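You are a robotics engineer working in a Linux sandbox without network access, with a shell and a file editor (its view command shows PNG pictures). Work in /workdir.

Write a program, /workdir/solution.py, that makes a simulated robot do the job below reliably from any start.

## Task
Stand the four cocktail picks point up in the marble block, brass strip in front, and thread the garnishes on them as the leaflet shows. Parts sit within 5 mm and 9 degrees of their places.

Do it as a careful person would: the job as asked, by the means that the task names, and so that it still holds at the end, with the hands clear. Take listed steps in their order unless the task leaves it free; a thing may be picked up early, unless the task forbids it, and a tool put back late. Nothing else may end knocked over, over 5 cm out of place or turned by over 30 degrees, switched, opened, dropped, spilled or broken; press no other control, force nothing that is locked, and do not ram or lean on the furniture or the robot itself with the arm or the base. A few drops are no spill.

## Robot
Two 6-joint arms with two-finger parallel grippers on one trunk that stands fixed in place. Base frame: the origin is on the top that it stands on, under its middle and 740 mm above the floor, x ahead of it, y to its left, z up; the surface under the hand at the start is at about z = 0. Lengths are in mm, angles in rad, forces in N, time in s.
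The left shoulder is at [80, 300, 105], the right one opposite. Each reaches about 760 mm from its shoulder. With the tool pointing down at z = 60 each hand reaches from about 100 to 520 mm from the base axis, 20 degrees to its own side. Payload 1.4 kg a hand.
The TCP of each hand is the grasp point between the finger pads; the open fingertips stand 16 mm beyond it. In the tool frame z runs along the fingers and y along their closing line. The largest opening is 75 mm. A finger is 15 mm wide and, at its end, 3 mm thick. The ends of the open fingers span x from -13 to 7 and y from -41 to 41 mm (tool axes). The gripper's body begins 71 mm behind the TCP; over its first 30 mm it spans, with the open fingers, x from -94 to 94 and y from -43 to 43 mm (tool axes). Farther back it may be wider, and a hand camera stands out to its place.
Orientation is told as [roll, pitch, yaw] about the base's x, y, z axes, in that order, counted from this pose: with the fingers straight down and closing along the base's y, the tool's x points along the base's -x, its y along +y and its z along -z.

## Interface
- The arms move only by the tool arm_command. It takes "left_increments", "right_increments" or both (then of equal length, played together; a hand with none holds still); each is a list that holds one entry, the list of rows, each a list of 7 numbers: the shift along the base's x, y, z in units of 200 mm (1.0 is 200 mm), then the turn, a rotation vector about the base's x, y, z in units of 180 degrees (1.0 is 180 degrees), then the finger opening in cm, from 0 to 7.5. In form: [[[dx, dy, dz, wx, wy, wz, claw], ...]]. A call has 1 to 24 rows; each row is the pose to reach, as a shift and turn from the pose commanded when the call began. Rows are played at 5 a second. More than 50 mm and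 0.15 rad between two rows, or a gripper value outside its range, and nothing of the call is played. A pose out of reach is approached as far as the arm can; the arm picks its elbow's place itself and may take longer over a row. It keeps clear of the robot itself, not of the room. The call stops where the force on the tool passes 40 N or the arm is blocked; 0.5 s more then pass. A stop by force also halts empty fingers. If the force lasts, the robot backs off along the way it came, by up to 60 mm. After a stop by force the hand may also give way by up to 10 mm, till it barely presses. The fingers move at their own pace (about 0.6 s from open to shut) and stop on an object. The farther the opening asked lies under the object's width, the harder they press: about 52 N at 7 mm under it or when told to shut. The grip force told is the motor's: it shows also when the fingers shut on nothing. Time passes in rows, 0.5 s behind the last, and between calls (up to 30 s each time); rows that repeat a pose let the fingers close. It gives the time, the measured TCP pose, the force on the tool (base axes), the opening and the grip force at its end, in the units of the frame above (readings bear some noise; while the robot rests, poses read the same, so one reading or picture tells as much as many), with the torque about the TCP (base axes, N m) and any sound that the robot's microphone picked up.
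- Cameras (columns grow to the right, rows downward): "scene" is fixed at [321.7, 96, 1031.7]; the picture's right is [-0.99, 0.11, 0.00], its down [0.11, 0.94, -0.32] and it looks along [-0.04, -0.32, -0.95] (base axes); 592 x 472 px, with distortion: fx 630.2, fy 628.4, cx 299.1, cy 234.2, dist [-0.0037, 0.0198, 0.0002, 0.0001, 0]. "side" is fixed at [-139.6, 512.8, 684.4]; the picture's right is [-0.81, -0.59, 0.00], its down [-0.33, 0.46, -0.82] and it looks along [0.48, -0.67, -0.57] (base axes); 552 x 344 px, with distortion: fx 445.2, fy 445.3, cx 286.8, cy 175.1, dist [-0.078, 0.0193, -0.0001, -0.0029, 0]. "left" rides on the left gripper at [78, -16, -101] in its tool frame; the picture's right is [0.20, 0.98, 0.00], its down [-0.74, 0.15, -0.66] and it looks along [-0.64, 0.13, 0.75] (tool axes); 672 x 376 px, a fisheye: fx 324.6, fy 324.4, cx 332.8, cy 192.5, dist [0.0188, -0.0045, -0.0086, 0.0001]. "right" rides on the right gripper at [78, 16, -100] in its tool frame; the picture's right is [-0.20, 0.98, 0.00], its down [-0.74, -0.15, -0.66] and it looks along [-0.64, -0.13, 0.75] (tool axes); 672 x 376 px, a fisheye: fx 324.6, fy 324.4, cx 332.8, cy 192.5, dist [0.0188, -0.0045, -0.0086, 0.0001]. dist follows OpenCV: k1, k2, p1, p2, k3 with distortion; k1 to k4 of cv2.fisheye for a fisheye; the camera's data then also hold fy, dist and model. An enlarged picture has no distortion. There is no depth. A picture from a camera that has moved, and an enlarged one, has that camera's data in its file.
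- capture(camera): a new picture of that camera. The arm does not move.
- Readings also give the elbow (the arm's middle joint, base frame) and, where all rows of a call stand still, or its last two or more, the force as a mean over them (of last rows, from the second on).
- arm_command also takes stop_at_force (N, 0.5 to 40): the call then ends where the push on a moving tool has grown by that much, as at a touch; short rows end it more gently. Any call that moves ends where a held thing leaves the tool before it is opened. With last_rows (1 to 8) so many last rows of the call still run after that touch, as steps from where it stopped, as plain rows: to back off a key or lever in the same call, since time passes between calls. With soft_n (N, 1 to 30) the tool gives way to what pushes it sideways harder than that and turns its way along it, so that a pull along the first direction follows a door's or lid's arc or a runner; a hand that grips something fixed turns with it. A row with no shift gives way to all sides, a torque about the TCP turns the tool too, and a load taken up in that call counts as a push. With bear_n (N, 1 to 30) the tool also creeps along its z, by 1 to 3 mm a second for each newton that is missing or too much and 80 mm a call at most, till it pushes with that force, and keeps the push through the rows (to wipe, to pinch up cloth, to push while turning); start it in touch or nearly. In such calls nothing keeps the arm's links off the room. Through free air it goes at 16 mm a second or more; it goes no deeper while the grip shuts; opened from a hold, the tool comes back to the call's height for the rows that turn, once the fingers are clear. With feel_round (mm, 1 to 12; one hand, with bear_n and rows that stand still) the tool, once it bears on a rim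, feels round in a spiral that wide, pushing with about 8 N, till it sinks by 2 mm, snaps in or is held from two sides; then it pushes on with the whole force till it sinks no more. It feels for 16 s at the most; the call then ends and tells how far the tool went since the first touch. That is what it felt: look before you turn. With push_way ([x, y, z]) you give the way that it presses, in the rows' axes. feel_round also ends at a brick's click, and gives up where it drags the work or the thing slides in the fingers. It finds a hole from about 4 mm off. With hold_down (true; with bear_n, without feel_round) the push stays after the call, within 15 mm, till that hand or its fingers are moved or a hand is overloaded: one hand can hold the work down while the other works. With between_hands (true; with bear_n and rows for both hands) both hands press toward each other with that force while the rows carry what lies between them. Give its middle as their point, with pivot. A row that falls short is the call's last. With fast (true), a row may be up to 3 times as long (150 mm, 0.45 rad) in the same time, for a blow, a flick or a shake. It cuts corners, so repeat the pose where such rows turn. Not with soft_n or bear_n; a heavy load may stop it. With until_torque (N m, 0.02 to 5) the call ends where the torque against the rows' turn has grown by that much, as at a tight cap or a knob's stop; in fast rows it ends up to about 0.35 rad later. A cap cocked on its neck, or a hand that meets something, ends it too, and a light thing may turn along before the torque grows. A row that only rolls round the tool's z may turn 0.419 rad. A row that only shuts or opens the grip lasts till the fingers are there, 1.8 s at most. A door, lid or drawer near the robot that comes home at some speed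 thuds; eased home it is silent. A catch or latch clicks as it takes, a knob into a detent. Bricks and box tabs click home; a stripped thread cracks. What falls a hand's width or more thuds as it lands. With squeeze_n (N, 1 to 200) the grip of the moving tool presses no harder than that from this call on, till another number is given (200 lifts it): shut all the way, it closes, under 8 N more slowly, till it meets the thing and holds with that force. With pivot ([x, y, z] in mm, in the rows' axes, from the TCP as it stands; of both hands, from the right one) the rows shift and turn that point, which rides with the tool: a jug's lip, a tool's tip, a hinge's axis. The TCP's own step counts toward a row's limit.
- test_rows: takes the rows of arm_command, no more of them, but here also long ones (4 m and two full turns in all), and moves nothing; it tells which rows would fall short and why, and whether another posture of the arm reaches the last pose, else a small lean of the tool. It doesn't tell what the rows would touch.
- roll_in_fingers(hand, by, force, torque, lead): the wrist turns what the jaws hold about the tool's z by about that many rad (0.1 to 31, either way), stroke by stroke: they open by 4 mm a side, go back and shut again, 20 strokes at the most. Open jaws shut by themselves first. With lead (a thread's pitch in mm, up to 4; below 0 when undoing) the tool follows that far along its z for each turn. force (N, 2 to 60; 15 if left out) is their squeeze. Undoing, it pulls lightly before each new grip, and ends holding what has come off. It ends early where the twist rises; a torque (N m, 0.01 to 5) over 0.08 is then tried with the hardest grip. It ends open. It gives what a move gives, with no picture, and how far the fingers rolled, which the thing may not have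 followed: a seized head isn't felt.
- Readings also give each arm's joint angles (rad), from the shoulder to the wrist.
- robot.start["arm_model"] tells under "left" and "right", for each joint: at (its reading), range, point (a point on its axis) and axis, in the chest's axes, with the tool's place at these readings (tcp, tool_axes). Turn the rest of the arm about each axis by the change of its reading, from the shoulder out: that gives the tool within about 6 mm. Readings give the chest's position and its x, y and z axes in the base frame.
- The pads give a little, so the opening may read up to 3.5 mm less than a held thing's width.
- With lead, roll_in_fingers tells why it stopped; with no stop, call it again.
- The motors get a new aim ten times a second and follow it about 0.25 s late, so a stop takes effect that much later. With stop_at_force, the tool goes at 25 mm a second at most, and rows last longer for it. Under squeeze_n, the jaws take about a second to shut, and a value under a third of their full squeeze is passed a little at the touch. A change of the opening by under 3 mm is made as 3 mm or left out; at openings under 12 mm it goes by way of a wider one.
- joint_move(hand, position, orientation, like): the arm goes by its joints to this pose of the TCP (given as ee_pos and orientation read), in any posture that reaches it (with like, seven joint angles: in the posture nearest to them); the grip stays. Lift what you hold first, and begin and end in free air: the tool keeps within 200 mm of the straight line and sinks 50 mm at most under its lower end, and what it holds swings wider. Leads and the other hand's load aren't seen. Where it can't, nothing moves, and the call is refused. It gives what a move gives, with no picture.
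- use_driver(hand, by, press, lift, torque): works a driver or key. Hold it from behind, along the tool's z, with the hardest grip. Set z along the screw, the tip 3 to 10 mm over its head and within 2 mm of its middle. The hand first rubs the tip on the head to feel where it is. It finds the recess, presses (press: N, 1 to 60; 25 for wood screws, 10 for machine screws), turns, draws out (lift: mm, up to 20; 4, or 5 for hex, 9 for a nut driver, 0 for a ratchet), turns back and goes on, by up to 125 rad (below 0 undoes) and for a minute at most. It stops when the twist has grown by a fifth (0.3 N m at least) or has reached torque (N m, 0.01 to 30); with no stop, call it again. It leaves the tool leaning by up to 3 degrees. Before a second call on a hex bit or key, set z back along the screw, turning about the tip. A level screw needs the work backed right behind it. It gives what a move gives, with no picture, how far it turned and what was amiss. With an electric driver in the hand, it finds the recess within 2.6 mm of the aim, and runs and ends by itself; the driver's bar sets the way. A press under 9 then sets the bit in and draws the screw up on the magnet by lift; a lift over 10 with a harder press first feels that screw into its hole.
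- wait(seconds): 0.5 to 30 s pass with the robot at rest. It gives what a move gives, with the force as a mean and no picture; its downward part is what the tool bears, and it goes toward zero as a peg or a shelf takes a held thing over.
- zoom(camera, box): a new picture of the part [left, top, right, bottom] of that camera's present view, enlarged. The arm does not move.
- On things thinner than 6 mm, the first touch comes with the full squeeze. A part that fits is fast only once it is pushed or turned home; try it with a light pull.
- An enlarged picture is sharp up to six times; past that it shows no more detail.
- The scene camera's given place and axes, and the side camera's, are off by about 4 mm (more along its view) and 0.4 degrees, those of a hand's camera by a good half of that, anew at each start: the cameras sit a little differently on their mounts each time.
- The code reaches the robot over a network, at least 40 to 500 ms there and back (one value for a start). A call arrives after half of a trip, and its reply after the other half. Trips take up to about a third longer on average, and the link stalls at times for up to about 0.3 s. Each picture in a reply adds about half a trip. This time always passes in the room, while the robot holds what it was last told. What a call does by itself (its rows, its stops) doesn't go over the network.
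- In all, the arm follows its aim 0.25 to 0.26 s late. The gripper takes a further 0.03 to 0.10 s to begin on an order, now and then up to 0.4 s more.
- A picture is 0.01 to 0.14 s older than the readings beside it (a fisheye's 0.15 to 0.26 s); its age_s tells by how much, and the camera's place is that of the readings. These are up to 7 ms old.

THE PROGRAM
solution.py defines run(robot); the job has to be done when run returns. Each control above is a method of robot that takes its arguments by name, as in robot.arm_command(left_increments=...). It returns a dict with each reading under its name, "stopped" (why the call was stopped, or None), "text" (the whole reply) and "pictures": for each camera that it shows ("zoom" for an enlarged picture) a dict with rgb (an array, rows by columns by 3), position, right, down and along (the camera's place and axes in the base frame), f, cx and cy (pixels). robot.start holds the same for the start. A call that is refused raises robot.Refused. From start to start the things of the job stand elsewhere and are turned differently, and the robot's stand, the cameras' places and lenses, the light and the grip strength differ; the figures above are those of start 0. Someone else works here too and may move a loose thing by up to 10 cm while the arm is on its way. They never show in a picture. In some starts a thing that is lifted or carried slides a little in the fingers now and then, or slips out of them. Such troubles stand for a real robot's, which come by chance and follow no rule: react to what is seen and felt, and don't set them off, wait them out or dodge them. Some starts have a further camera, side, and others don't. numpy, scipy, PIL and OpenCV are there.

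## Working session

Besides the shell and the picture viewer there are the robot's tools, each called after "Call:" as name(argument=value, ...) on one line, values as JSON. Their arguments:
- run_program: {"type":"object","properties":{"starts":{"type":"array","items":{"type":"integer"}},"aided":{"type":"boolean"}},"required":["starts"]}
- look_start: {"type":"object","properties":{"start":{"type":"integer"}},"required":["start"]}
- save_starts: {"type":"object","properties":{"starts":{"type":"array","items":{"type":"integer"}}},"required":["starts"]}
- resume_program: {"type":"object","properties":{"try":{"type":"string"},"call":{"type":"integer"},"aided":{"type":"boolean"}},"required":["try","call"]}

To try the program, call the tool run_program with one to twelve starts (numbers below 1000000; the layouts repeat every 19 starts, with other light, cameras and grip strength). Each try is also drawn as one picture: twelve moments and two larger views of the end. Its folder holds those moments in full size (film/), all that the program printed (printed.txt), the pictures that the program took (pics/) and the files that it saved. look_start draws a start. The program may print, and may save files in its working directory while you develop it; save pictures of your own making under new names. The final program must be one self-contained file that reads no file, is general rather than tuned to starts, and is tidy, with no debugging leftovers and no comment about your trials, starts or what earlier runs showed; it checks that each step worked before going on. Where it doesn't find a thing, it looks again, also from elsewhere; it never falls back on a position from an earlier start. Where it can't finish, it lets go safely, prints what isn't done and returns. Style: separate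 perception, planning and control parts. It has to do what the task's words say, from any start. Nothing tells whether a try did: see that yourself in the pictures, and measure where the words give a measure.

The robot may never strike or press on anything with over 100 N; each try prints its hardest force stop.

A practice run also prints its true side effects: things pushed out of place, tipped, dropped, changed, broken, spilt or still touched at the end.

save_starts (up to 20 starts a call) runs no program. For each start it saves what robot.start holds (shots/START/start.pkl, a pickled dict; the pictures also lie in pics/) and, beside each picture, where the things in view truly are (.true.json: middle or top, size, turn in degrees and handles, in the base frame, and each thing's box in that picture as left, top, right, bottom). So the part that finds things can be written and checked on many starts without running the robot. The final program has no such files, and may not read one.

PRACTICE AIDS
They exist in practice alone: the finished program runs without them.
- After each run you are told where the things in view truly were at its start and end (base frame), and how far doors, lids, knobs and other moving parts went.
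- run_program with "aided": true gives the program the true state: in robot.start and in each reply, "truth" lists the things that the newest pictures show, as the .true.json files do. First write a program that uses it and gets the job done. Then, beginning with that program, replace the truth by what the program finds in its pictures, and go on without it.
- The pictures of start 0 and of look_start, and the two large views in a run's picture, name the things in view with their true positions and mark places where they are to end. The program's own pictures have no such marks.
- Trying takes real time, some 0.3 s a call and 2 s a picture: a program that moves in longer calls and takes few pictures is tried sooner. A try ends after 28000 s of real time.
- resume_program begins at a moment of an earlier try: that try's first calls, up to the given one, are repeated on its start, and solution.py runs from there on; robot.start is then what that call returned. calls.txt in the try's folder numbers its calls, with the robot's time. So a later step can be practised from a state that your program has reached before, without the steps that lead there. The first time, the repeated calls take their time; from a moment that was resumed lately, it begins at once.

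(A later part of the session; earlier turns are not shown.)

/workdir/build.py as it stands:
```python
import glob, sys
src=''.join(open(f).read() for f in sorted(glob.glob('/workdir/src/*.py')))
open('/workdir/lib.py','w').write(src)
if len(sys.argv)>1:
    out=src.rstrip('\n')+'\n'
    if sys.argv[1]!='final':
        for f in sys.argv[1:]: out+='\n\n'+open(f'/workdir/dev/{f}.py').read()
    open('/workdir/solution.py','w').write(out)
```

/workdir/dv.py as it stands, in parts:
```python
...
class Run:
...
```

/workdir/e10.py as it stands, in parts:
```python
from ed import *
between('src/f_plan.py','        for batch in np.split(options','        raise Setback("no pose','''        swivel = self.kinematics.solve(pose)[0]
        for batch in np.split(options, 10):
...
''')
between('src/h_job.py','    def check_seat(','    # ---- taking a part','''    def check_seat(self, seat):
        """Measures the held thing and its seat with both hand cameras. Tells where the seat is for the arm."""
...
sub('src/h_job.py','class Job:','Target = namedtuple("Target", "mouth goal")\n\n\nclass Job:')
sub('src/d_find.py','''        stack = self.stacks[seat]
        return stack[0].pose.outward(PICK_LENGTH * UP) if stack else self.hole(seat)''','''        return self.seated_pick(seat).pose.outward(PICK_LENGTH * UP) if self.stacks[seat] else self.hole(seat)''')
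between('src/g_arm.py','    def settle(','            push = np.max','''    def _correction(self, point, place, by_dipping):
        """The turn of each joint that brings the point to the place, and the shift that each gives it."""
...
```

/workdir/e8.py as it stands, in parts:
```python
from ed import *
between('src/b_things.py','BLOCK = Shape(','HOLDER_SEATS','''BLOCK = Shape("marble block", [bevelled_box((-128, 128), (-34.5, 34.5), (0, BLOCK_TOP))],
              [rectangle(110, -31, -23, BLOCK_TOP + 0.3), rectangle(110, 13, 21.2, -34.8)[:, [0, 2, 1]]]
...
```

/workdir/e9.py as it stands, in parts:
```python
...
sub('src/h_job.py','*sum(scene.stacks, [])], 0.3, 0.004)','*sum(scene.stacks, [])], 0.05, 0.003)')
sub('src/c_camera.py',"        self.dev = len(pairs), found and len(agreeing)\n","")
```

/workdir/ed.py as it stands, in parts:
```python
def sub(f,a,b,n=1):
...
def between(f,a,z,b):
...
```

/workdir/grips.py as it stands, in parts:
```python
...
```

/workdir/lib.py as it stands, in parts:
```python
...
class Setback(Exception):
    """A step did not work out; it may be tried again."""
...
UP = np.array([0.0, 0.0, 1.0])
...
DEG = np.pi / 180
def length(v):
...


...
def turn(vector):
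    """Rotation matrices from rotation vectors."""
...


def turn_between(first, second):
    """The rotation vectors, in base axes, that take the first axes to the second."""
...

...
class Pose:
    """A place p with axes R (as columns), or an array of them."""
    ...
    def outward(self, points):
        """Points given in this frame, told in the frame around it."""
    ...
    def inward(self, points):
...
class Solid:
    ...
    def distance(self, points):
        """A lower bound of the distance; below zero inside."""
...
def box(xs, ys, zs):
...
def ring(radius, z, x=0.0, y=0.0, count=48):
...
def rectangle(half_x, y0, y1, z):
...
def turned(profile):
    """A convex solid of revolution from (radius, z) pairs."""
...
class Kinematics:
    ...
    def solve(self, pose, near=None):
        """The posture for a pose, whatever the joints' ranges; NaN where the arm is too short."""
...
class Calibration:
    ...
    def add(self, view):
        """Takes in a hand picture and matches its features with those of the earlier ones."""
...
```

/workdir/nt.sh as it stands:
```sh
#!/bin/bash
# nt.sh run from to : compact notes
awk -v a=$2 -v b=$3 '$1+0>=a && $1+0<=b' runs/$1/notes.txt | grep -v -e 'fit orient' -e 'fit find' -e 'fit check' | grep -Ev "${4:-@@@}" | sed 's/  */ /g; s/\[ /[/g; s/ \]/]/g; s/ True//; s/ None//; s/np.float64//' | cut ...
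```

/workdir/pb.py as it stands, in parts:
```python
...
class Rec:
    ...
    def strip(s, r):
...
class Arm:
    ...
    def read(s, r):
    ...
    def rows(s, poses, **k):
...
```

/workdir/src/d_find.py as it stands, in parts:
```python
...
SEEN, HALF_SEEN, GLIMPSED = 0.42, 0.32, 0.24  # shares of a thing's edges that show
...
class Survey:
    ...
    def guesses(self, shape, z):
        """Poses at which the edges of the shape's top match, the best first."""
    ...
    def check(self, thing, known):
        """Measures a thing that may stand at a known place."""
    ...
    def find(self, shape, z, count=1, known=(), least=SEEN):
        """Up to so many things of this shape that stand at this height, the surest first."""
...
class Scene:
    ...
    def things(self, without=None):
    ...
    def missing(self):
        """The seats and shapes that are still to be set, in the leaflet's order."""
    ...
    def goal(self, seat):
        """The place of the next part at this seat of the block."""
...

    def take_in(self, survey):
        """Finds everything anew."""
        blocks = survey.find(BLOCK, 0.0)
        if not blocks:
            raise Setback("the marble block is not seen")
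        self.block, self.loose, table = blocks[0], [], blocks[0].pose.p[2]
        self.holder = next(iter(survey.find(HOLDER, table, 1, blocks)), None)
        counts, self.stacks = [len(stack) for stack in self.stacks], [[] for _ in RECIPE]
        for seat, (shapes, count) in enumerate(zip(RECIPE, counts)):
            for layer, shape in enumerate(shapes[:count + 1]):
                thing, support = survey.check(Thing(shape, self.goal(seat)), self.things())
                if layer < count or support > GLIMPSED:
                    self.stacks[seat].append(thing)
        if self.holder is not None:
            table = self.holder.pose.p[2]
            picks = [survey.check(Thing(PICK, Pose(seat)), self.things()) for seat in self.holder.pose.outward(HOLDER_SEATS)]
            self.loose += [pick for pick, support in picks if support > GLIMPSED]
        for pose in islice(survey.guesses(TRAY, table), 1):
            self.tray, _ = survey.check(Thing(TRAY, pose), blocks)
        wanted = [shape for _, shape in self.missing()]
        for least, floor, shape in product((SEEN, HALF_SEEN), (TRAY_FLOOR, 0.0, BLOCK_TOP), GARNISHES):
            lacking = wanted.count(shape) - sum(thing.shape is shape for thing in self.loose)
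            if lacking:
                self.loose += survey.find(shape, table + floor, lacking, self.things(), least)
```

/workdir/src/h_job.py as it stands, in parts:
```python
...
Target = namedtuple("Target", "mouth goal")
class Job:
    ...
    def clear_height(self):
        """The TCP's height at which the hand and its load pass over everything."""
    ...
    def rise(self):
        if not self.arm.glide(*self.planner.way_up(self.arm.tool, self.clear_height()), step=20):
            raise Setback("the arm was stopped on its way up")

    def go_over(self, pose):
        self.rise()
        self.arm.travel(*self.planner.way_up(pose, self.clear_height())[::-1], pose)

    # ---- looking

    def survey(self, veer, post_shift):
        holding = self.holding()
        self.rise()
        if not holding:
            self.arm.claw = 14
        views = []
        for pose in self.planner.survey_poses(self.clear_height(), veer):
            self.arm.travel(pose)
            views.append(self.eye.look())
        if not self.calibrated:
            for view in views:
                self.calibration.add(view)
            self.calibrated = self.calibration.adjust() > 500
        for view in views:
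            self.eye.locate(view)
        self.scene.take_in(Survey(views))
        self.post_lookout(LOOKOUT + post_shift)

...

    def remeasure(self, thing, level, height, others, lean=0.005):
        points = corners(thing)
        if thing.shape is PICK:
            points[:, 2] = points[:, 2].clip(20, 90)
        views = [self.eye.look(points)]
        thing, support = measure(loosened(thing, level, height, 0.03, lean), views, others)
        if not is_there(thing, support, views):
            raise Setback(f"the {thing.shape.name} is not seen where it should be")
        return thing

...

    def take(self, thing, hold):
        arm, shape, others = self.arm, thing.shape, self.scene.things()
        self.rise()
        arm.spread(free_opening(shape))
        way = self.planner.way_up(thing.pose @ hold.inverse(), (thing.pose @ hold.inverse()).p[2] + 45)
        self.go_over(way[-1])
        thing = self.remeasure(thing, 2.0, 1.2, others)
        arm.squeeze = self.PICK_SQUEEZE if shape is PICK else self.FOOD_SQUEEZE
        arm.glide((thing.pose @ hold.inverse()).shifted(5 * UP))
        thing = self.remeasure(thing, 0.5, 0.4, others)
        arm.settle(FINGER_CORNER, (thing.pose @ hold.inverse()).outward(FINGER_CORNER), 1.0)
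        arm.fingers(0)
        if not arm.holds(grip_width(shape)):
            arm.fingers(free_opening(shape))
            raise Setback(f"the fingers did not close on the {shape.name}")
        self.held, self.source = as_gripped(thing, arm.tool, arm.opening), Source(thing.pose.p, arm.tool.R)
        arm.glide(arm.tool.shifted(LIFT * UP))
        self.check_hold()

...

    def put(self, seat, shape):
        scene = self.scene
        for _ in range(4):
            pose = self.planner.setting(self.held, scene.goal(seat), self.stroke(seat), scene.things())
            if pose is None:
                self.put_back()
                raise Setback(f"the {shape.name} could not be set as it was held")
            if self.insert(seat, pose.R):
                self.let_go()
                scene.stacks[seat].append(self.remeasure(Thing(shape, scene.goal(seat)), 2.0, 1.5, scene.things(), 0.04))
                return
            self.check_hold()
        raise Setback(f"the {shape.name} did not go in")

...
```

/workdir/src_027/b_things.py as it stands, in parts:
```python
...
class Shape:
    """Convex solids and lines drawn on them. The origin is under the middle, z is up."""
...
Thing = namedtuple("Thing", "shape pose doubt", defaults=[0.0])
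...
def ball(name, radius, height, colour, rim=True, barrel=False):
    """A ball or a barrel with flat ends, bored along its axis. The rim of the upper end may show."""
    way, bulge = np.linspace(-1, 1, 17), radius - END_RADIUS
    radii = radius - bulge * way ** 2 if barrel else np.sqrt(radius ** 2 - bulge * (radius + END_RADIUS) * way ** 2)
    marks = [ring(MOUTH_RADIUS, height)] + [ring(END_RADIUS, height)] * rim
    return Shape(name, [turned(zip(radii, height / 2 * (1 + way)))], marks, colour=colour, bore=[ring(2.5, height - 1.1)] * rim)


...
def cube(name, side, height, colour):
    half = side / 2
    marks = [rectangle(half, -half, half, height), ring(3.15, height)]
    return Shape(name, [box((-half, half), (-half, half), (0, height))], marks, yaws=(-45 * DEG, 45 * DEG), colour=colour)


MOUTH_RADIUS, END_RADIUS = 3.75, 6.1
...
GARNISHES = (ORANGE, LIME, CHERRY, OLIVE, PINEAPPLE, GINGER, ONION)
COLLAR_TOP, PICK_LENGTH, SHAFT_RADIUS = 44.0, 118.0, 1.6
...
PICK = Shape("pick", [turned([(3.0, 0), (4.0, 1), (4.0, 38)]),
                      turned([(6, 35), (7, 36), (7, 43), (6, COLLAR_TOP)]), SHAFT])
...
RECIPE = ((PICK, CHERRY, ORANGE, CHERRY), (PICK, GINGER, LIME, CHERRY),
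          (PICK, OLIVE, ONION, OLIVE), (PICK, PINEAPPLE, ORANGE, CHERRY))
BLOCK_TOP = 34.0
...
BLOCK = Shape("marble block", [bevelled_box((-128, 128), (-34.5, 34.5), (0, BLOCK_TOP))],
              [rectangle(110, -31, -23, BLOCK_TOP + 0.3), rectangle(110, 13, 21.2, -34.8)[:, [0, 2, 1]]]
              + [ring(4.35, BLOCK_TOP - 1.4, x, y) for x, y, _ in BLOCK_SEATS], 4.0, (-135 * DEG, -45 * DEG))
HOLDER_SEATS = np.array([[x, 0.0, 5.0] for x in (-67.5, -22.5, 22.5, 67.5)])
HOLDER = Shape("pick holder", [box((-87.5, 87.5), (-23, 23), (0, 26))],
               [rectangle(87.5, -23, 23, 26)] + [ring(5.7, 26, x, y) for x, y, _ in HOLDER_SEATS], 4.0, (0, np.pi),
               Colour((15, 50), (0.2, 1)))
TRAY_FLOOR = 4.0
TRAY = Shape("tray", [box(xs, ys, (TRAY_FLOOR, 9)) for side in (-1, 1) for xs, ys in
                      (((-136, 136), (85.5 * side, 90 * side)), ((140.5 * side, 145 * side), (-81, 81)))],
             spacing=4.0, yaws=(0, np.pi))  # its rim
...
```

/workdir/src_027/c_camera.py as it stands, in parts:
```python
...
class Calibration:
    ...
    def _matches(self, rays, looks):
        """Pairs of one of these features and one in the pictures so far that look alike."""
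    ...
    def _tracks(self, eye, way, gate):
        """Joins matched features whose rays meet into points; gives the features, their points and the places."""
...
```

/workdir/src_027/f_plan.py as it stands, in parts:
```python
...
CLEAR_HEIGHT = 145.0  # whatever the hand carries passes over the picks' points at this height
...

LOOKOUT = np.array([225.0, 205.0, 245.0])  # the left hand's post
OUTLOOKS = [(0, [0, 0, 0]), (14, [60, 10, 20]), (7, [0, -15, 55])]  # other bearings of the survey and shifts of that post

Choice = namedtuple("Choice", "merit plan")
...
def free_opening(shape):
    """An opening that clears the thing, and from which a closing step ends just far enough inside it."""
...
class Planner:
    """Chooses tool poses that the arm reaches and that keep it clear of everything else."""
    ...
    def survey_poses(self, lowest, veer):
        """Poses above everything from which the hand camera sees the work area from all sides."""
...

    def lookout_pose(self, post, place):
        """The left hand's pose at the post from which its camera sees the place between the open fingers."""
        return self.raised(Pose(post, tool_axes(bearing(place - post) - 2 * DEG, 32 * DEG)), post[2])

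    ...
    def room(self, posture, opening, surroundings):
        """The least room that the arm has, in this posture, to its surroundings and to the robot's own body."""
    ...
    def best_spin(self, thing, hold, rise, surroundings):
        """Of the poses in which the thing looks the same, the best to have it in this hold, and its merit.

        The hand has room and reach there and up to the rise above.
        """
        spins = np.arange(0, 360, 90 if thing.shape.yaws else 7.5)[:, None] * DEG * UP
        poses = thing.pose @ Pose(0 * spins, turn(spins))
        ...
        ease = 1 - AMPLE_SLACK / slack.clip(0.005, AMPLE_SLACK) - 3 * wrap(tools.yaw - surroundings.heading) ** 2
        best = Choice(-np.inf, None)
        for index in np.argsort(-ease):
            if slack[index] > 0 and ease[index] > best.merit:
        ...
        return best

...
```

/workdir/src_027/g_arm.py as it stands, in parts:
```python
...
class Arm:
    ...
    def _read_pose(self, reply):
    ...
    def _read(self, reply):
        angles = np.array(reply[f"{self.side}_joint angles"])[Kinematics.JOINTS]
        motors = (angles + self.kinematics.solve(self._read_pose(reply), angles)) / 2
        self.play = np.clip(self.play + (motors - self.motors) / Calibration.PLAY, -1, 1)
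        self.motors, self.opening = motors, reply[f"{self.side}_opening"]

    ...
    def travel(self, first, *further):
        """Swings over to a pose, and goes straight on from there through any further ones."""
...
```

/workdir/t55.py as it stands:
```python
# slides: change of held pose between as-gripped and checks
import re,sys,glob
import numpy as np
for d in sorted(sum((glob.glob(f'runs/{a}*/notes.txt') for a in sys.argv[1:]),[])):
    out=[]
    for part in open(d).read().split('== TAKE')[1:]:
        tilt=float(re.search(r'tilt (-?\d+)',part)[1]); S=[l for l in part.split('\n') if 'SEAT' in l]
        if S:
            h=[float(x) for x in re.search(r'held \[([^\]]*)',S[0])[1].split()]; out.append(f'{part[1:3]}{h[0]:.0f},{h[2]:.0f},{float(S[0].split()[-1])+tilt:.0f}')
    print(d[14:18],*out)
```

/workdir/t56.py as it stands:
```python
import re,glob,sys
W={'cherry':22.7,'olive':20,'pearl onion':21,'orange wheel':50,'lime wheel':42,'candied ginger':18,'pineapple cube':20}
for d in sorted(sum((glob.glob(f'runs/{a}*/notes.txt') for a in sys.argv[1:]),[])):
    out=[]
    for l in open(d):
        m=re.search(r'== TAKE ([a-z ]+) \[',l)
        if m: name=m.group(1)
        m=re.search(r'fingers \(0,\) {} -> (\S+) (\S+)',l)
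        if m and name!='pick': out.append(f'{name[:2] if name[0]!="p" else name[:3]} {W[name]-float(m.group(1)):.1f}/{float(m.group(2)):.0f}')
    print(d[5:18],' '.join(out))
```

```bash
cd /workdir; ./nt.sh 029_start1122 508 522 | cut -c1-150; python3 t56.py 029_start1122; python3 t55.py 029_start1122 027_start1122; python3 grips.py 029_start1122 | tail -3; grep -A1 -e '== SURVEY' runs/029_start1122/notes.txt | grep SURV; grep 'TAKE orange' runs/029_start1122/notes.txt
```

```text
508 fingers ((34.4),) {} -> 34.4 0.2
509 fit remeasu pearl onion 0.77 [411.3 -89.5 71.8] d [0.5 2.4 -3.] lean [0.1 0.1]
509 == TAKE orange wheel [270.1 -161.5 1.4] tilt 29 heading 45
510 glide 1 [411.4 -90.7 148.8] err [0.4 0.5 -0.7] F [-2.9, -2.4, -1.9] op 34.4
512 travel 1 [269. -162.6 48.] err [-1.5 0.5 -1.7] F [0.4, 0.4, 1.3] op 60.5
513 fit remeasu orange wheel 0.87 [270.1 -160.6 1.6] d [0.7 0.6 0.2] lean [0.1 -0.1]
514 glide 1 [269. -161.7 8.2] err [-1.6 -0.1 -0.6] F [0.6, -0.3, 0.0] op 60.5
515 fit remeasu orange wheel 0.88 [270.2 -160.9 2.4] d [-0.1 -0.3 0.8] lean [0.3 -0.3]
516 settle 1 [269.2 -161.9 4.] err [0.5 -0.5 0.5] F [0.6, -0.2, 1.6] op 60.5
518 fingers (0,) {} -> 46.2 4.4
519 glide 1 [270.5 -161.1 30.4] err [-0.4 0.1 -1.4] F [0.8, -0.8, -1.8] op 46.2
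519 == PUT orange wheel heading -8
520 STOPPED stopped in row 7 (right hand): the held thing left the tool; the commanded pose is now the measured one
520 TEXT stopped in row 7 (right hand): the held thing left the tool; the commanded pose is now the measured one
520 glide 1 False [270.2 -161.3 146.9] err [1.7 0.6 -30.1] F [2.1, 0.0, 1.3] op 25.1
520 SETBACK the arm was stopped on its way up
522 fingers ((57.7),) {} -> 57.4 0.1
029_start1122 ch 1.6/4 ca 0.0/6 ca 0.0/6 ol 1.4/4 ol 1.4/4 pin 0.5/5 or 4.4/6 li 2.3/3 pea 0.5/4 or 3.8/4 or 3.8/3 ch 1.6/6 ch 1.6/4 ol 2.3/4
1122 pi9,29,-1 pi9,26,0 pi8,27,-0 pi-2,8,-1 ch-1,12,-2 ca-0,13,0 ol-1,8,1 pi-0,12,0 or1,14,-1 li2,14,-1 pe-0,12,0 or1,14,-1 ch0,12,0 ch-1,10,-0 ol-2,9,0 ch-2,12,0
1122 pi8,29,-1 pi10,28,-1 pi10,29,-1 pi-2,8,-0 ch-2,12,-1 ca0,13,0 ol-2,12,-2 pi-0,11,0 or2,12,-2 li2,13,-1 pe-0,12,-0 or1,16,-1 ch-1,12,-1 ch1,11,-0
029_start1122
   518 oran 46.2/4.4 3.6 25.1/0.1 13.0/0.0
38 == SURVEY [0, 0, 0, 0] ['pic', 'pic', 'pic', 'pic', 'ora', 'ora', 'lim', 'che', 'che', 'che', 'che', 'oli', 'oli', 'pin', 'can', 'pea']
272 == SURVEY [2, 1, 1, 1] ['ora', 'ora', 'lim', 'che', 'che', 'che', 'oli', 'oli', 'pin', 'can', 'pea']
362 == SURVEY [2, 2, 1, 1] ['ora', 'ora', 'lim', 'che', 'che', 'che', 'oli', 'oli', 'pin', 'pea']
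560 == SURVEY [3, 3, 3, 2] ['ora', 'che', 'che', 'che', 'oli']
729 == SURVEY [4, 4, 3, 3] ['che']
769 == SURVEY [4, 4, 3, 3] ['che']
810 == SURVEY [4, 4, 3, 3] ['che']
851 == SURVEY [4, 4, 3, 3] ['che']
891 == SURVEY [4, 4, 3, 3] ['che']
421 == TAKE orange wheel [255.   44.8   0.7] tilt 29 heading 45
509 == TAKE orange wheel [ 270.1 -161.5    1.4] tilt 29 heading 45
563 == TAKE orange wheel [ 270.  -160.3    1.7] tilt 29 heading 37
```

```bash
cd /workdir && python3 build.py && cat > lint.py <<'E'
import ast,re,collections
s=open('lib.py').read(); t=ast.parse(s); words=collections.Counter(re.findall(r'\w+',s))
names=set()
for n in ast.walk(t):
    if isinstance(n,(ast.FunctionDef,ast.ClassDef)): names.add(n.name)
    elif isinstance(n,ast.Name) and isinstance(n.ctx,ast.Store): names.add(n.id)
    elif isinstance(n,ast.Attribute) and isinstance(n.ctx,ast.Store): names.add(n.attr)
    elif isinstance(n,ast.alias): names.add(n.asname or n.name)
print('once:',[n for n in names if words[n]<2])
for f in ast.walk(t):
    if isinstance(f,ast.FunctionDef):
        st={n.id for n in ast.walk(f) if isinstance(n,ast.Name) and isinstance(n.ctx,ast.Store)}|{a.arg for a in f.args.args}
        ld={n.id for n in ast.walk(f) if isinstance(n,ast.Name) and isinstance(n.ctx,ast.Load)}
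        u=st-ld-{'_','self'}
        if u: print(f.name,u)
        if f.end_lineno-f.lineno>28: print('long',f.name,f.end_lineno-f.lineno)
for i,l in enumerate(s.split('\n')):
    if len(l)>120: print(i+1,len(l),l.strip())
E
python3 lint.py
```

```text
once: ['__matmul__', 'run']
235 121 self.relief = max([0] + [-solids[0].distance(mark).min() for mark in (*marks, *bore)])  # how deep marks are sunk
277 128 return Shape(name, [turned(zip(radii, height / 2 * (1 + way)))], marks, colour=colour, bore=[ring(2.5, height - 1.1)] * rim)
289 122 return Shape(name, [box((-half, half), (-half, half), (0, height))], marks, yaws=(-45 * DEG, 45 * DEG), colour=colour)
530 127 pairs = {(mine, self.landmark_of[theirs]) for mine, theirs in self._matches(rays, looks) if theirs in self.landmark_of}
546 122 feature, point, places = self._tracks(cameras.p[shots], np.einsum("nij,nj->ni", cameras.R[shots], rays), gate)
909 125 picks = [survey.check(Thing(PICK, Pose(seat)), self.things()) for seat in self.holder.pose.outward(HOLDER_SEATS)]
981 122 OUTLOOKS = [(0, [0, 0, 0]), (14, [60, 10, 20]), (7, [0, -15, 55])]  # other bearings of the survey and shifts of that post
1043 126 poses = Pose([*pose.p[:2], z] + batch[:, 1:] * outward, turn(batch[:, :1] * DEG * np.cross(outward, UP)) @ pose.R)
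1067 124 skins = [other.pose.outward(other.shape.skin) for other in others if length((other.pose.p - thing.pose.p)[:2]) > 10]
1098 121 room = min(self.room(posture, free_opening(thing.shape), surroundings) for posture in postures[:, index])
1180 125 reply = self.robot.arm_command(**{f"{self.side}_increments": [rows.tolist()]}, squeeze_n=self.squeeze, **options)
1198 124 rows = max(length(after.p - before.p) / self.ROW_SHIFT, length(turn_between(before.R, after.R)) / self.ROW_TURN)
1247 123 way[joints] = np.linalg.solve(levers[joints] @ levers[joints].T + 200 * np.eye(3), levers[joints] @ (place - here))
1265 121 push = np.maximum((self.aim - self.motors) * np.sign(way), 0.6 * self.TRAIL) + np.abs(way).clip(0.0015, 0.04)
1336 126 for step in (self.put_back, self.rise, lambda: self.arm.travel(self.planner.survey_poses(self.clear_height(), 0)[8])):
1438 136 return Target(base.pose.outward(PICK_LENGTH * UP if stack else scene.block.pose.inward(hole)), scene.goal(seat).p + pair.offset)
1513 121 scene.stacks[seat].append(self.remeasure(Thing(shape, scene.goal(seat)), 2.0, 1.5, scene.things(), 0.04))
```

```bash
cd /workdir && python3 - <<'E'
from ed import *
sub('src/b_things.py','''        self.relief = max([0] + [-solids[0].distance(mark).min() for mark in (*marks, *bore)])  # how deep marks are sunk
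''','''        self.relief = max([0] + [-solids[0].distance(mark).min() for mark in (*marks, *bore)])  # the marks' depth
''')
sub('src/b_things.py','''    marks = [ring(MOUTH_RADIUS, height)] + [ring(END_RADIUS, height)] * rim
    return Shape(name, [turned(zip(radii, height / 2 * (1 + way)))], marks, colour=colour, bore=[ring(2.5, height - 1.1)] * rim)
''','''    marks, bore = [ring(MOUTH_RADIUS, height)] + [ring(END_RADIUS, height)] * rim, [ring(2.5, height - 1.1)] * rim
    return Shape(name, [turned(zip(radii, height / 2 * (1 + way)))], marks, colour=colour, bore=bore)
''')
sub('src/b_things.py','''    marks = [rectangle(half, -half, half, height), ring(3.15, height)]
    return Shape(name, [box((-half, half), (-half, half), (0, height))], marks, yaws=(-45 * DEG, 45 * DEG), colour=colour)
''','''    body = box((-half, half), (-half, half), (0, height))
    marks = [rectangle(half, -half, half, height), ring(3.15, height)]
    return Shape(name, [body], marks, yaws=(-45 * DEG, 45 * DEG), colour=colour)
''')
sub('src/c_camera.py','''        pairs = {(mine, self.landmark_of[theirs]) for mine, theirs in self._matches(rays, looks) if theirs in self.landmark_of}
''','''        pairs = {(mine, self.landmark_of[theirs]) for mine, theirs in self._matches(rays, looks)
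                 if theirs in self.landmark_of}
''')
sub('src/c_camera.py','''            feature, point, places = self._tracks(cameras.p[shots], np.einsum("nij,nj->ni", cameras.R[shots], rays), gate)
''','''            ways = np.einsum("nij,nj->ni", cameras.R[shots], rays)
            feature, point, places = self._tracks(cameras.p[shots], ways, gate)
''')
between('src/d_find.py','''    def take_in(self, survey):''',None,'''    def take_in(self, survey):
        """Finds everything anew."""
        blocks = survey.find(BLOCK, 0.0)
        if not blocks:
            raise Setback("the marble block is not seen")
        self.block, self.tray, self.loose = blocks[0], None, []
        self.holder = next(iter(survey.find(HOLDER, self.block.pose.p[2], 1, blocks)), None)
        self._find_stacks(survey)
        if self.holder is not None:
            self._find_picks(survey)
        self._find_garnishes(survey, (self.holder or self.block).pose.p[2])

    def _find_stacks(self, survey):
        """Measures the parts that are known to be set, and looks whether one more is on each stack."""
        counts, self.stacks = [len(stack) for stack in self.stacks], [[] for _ in RECIPE]
        for seat, (shapes, count) in enumerate(zip(RECIPE, counts)):
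            for layer, shape in enumerate(shapes[:count + 1]):
                thing, support = survey.check(Thing(shape, self.goal(seat)), self.things())
                if layer < count or support > GLIMPSED:
                    self.stacks[seat].append(thing)

    def _find_picks(self, survey):
        seats = self.holder.pose.outward(HOLDER_SEATS)
        picks = [survey.check(Thing(PICK, Pose(seat)), self.things()) for seat in seats]
        self.loose += [pick for pick, support in picks if support > GLIMPSED]

    def _find_garnishes(self, survey, table):
        """Looks on the tray first; for any that are not there, on the table and on the block."""
        for pose in islice(survey.guesses(TRAY, table), 1):
            self.tray, _ = survey.check(Thing(TRAY, pose), [self.block])
        wanted = [shape for _, shape in self.missing()]
        for least, floor, shape in product((SEEN, HALF_SEEN), (TRAY_FLOOR, 0.0, BLOCK_TOP), GARNISHES):
            lacking = wanted.count(shape) - sum(thing.shape is shape for thing in self.loose)
            if lacking:
                self.loose += survey.find(shape, table + floor, lacking, self.things(), least)


''')
sub('src/f_plan.py','''LOOKOUT = np.array([225.0, 205.0, 245.0])  # the left hand's post
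OUTLOOKS = [(0, [0, 0, 0]), (14, [60, 10, 20]), (7, [0, -15, 55])]  # other bearings of the survey and shifts of that post
''','''LOOKOUT = np.array([225.0, 205.0, 245.0])  # the left hand's post
OUTLOOKS = [(0, [0, 0, 0]), (14, [60, 10, 20]), (7, [0, -15, 55])]  # turns of the survey, with shifts of that post
''')
sub('src/f_plan.py','''            poses = Pose([*pose.p[:2], z] + batch[:, 1:] * outward, turn(batch[:, :1] * DEG * np.cross(outward, UP)) @ pose.R)
''','''            leans, shifts = turn(batch[:, :1] * DEG * np.cross(outward, UP)), batch[:, 1:] * outward
            poses = Pose([*pose.p[:2], z] + shifts, leans @ pose.R)
''')
sub('src/f_plan.py','''        skins = [other.pose.outward(other.shape.skin) for other in others if length((other.pose.p - thing.pose.p)[:2]) > 10]
''','''        skins = [other.pose.outward(other.shape.skin) for other in others
                 if length((other.pose.p - thing.pose.p)[:2]) > 10]
''')
sub('src/f_plan.py','''        best = Choice(-np.inf, None)
        for index in np.argsort(-ease):''','''        best, opening = Choice(-np.inf, None), free_opening(thing.shape)
        for index in np.argsort(-ease):''')
sub('src/f_plan.py','''self.room(posture, free_opening(thing.shape), surroundings) for''','''self.room(posture, opening, surroundings) for''')
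sub('src/f_plan.py','''    def lookout_pose(self''','''    def parking_pose(self):
        return max(self.survey_poses(CLEAR_HEIGHT, 0), key=lambda pose: pose.p[2])

    def lookout_pose(self''')
sub('src/g_arm.py','''            reply = self.robot.arm_command(**{f"{self.side}_increments": [rows.tolist()]}, squeeze_n=self.squeeze, **options)
''','''            options[f"{self.side}_increments"] = [rows.tolist()]
            reply = self.robot.arm_command(squeeze_n=self.squeeze, **options)
''')
sub('src/g_arm.py','''            rows = max(length(after.p - before.p) / self.ROW_SHIFT, length(turn_between(before.R, after.R)) / self.ROW_TURN)
''','''            rows = max(length(after.p - before.p) / self.ROW_SHIFT,
                       length(turn_between(before.R, after.R)) / self.ROW_TURN)
''')
sub('src/g_arm.py','''        way[joints] = np.linalg.solve(levers[joints] @ levers[joints].T + 200 * np.eye(3), levers[joints] @ (place - here))
''','''        used = levers[joints]
        way[joints] = np.linalg.solve(used @ used.T + 200 * np.eye(3), used @ (place - here))
''')
sub('src/g_arm.py','''            push = np.maximum((self.aim - self.motors) * np.sign(way), 0.6 * self.TRAIL) + np.abs(way).clip(0.0015, 0.04)
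''','''            strain = np.maximum((self.aim - self.motors) * np.sign(way), 0.6 * self.TRAIL)
            push = strain + np.abs(way).clip(0.0015, 0.04)
''')
sub('src/g_arm.py','''        motors = (angles + self.kinematics.solve(self._read_pose(reply), angles)) / 2
''','''        motors = np.nanmean([angles, self.kinematics.solve(self._read_pose(reply), angles)], axis=0)
''')
sub('src/h_job.py','''        for step in (self.put_back, self.rise, lambda: self.arm.travel(self.planner.survey_poses(self.clear_height(), 0)[8])):
''','''        for step in (self.put_back, self.park):
''')
sub('src/h_job.py','''    # ---- looking
''','''    def park(self):
        self.rise()
        self.arm.travel(self.planner.parking_pose())

    # ---- looking
''')
sub('src/h_job.py','''        return Target(base.pose.outward(PICK_LENGTH * UP if stack else scene.block.pose.inward(hole)), scene.goal(seat).p + pair.offset)
''','''        mouth = base.pose.outward(PICK_LENGTH * UP if stack else scene.block.pose.inward(hole))
        return Target(mouth, scene.goal(seat).p + pair.offset)
''')
sub('src/h_job.py','''                scene.stacks[seat].append(self.remeasure(Thing(shape, scene.goal(seat)), 2.0, 1.5, scene.things(), 0.04))
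''','''                seated = self.remeasure(Thing(shape, scene.goal(seat)), 2.0, 1.5, scene.things(), 0.04)
                scene.stacks[seat].append(seated)
''')
sub('src/h_job.py','''    def put(self, seat, shape):
''','''    def put(self, seat, shape):
        """Sets the held thing, lets go, and looks whether it sits in its place."""
''')
sub('src/h_job.py','''    def take(self, thing, hold):
''','''    def take(self, thing, hold):
        """Closes in on the thing by two fresh looks, grips it and lifts it."""
''')
sub('src/h_job.py','''    def remeasure(self, thing, level, height, others, lean=0.005):
''','''    def remeasure(self, thing, level, height, others, lean=0.005):
        """Measures the thing in a fresh picture, allowing for so much doubt about its pose."""
''')
sub('src/h_job.py','''    def survey(self, veer, post_shift):
''','''    def survey(self, veer, post_shift):
        """Takes the hand camera round the work area, and finds everything in its pictures."""
''')
E
python3 build.py log && python3 lint.py && python3 t64.py 1117 && python3 - <<'E'
from dv import *
r=Run('028_start1117'); print(Planner(r.C).parking_pose().p, Planner(r.C).survey_poses(165,0)[8].p)
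E
```

```text
once: ['__matmul__', 'run']
1117 30 13 [0, 0, 0, 0]
   pick [ 339. -509.    3.] 0.47 [ 0. -1. -2.] 0 
   pick [ 382. -497.    3.] 0.41 [-0.  0. -2.] 0 
   olive [ 452. -225.   32.] 0.65 [-2.  1. -2.] 0 
   cherry [ 410. -184.   -1.] 0.38 [-44.  42. -37.] 0 
[ 286.48 -194.35  280.  ] [ 286.48 -194.35  280.  ]
```

```bash
cd /workdir && ls && wc -l src/*.py solution.py && cat build.py
```

```text
ba.py
bias.py
build.py
dev
dips.py
dv.py
e1.py
e10.py
e2.py
e3.py
e4.py
e5.py
e6.py
e7.py
e8.py
e9.py
ed.py
fits.py
geo.py
grips.py
kin.py
lib.py
lint.py
mont.py
nt.sh
pb.py
pics
probe_base.py
runs
shots
show.py
solution.py
src
src_014
src_019
src_024
src_026
src_027
start0
t1.py
t10.py
t11.py
t12.py
t13.py
t14.py
t15.py
t16.py
t17.py
t18.py
t19.py
t2.py
t20.py
t21.py
t22.py
t23.py
t24.py
t25.py
t26.py
t27.py
t28.py
t29.py
t3.py
t30.py
t31.py
t32.py
t33.py
t34.py
t35.py
t36.py
t37.py
t38.py
t39.py
t4.py
t40.py
t41.py
t42.py
t43.py
t44.py
t45.py
t46.py
t47.py
t48.py
t49.py
t5.py
t50.py
t51.py
t52.py
t53.py
t54.py
t55.py
t56.py
t57.py
t58.py
t59.py
t6.py
t60.py
t61.py
t62.py
t63.py
t64.py
t65.py
t7.py
t8.py
t9.py
v
   217 src/a_base.py
   135 src/b_things.py
   252 src/c_camera.py
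   329 src/d_find.py
    44 src/e_eye.py
   177 src/f_plan.py
   166 src/g_arm.py
   270 src/h_job.py
  1679 solution.py
  3269 total
import glob, sys
src=''.join(open(f).read() for f in sorted(glob.glob('/workdir/src/*.py')))
open('/workdir/lib.py','w').write(src)
if len(sys.argv)>1:
    out=src.rstrip('\n')+'\n'
    if sys.argv[1]!='final':
        for f in sys.argv[1:]: out+='\n\n'+open(f'/workdir/dev/{f}.py').read()
    open('/workdir/solution.py','w').write(out)
```

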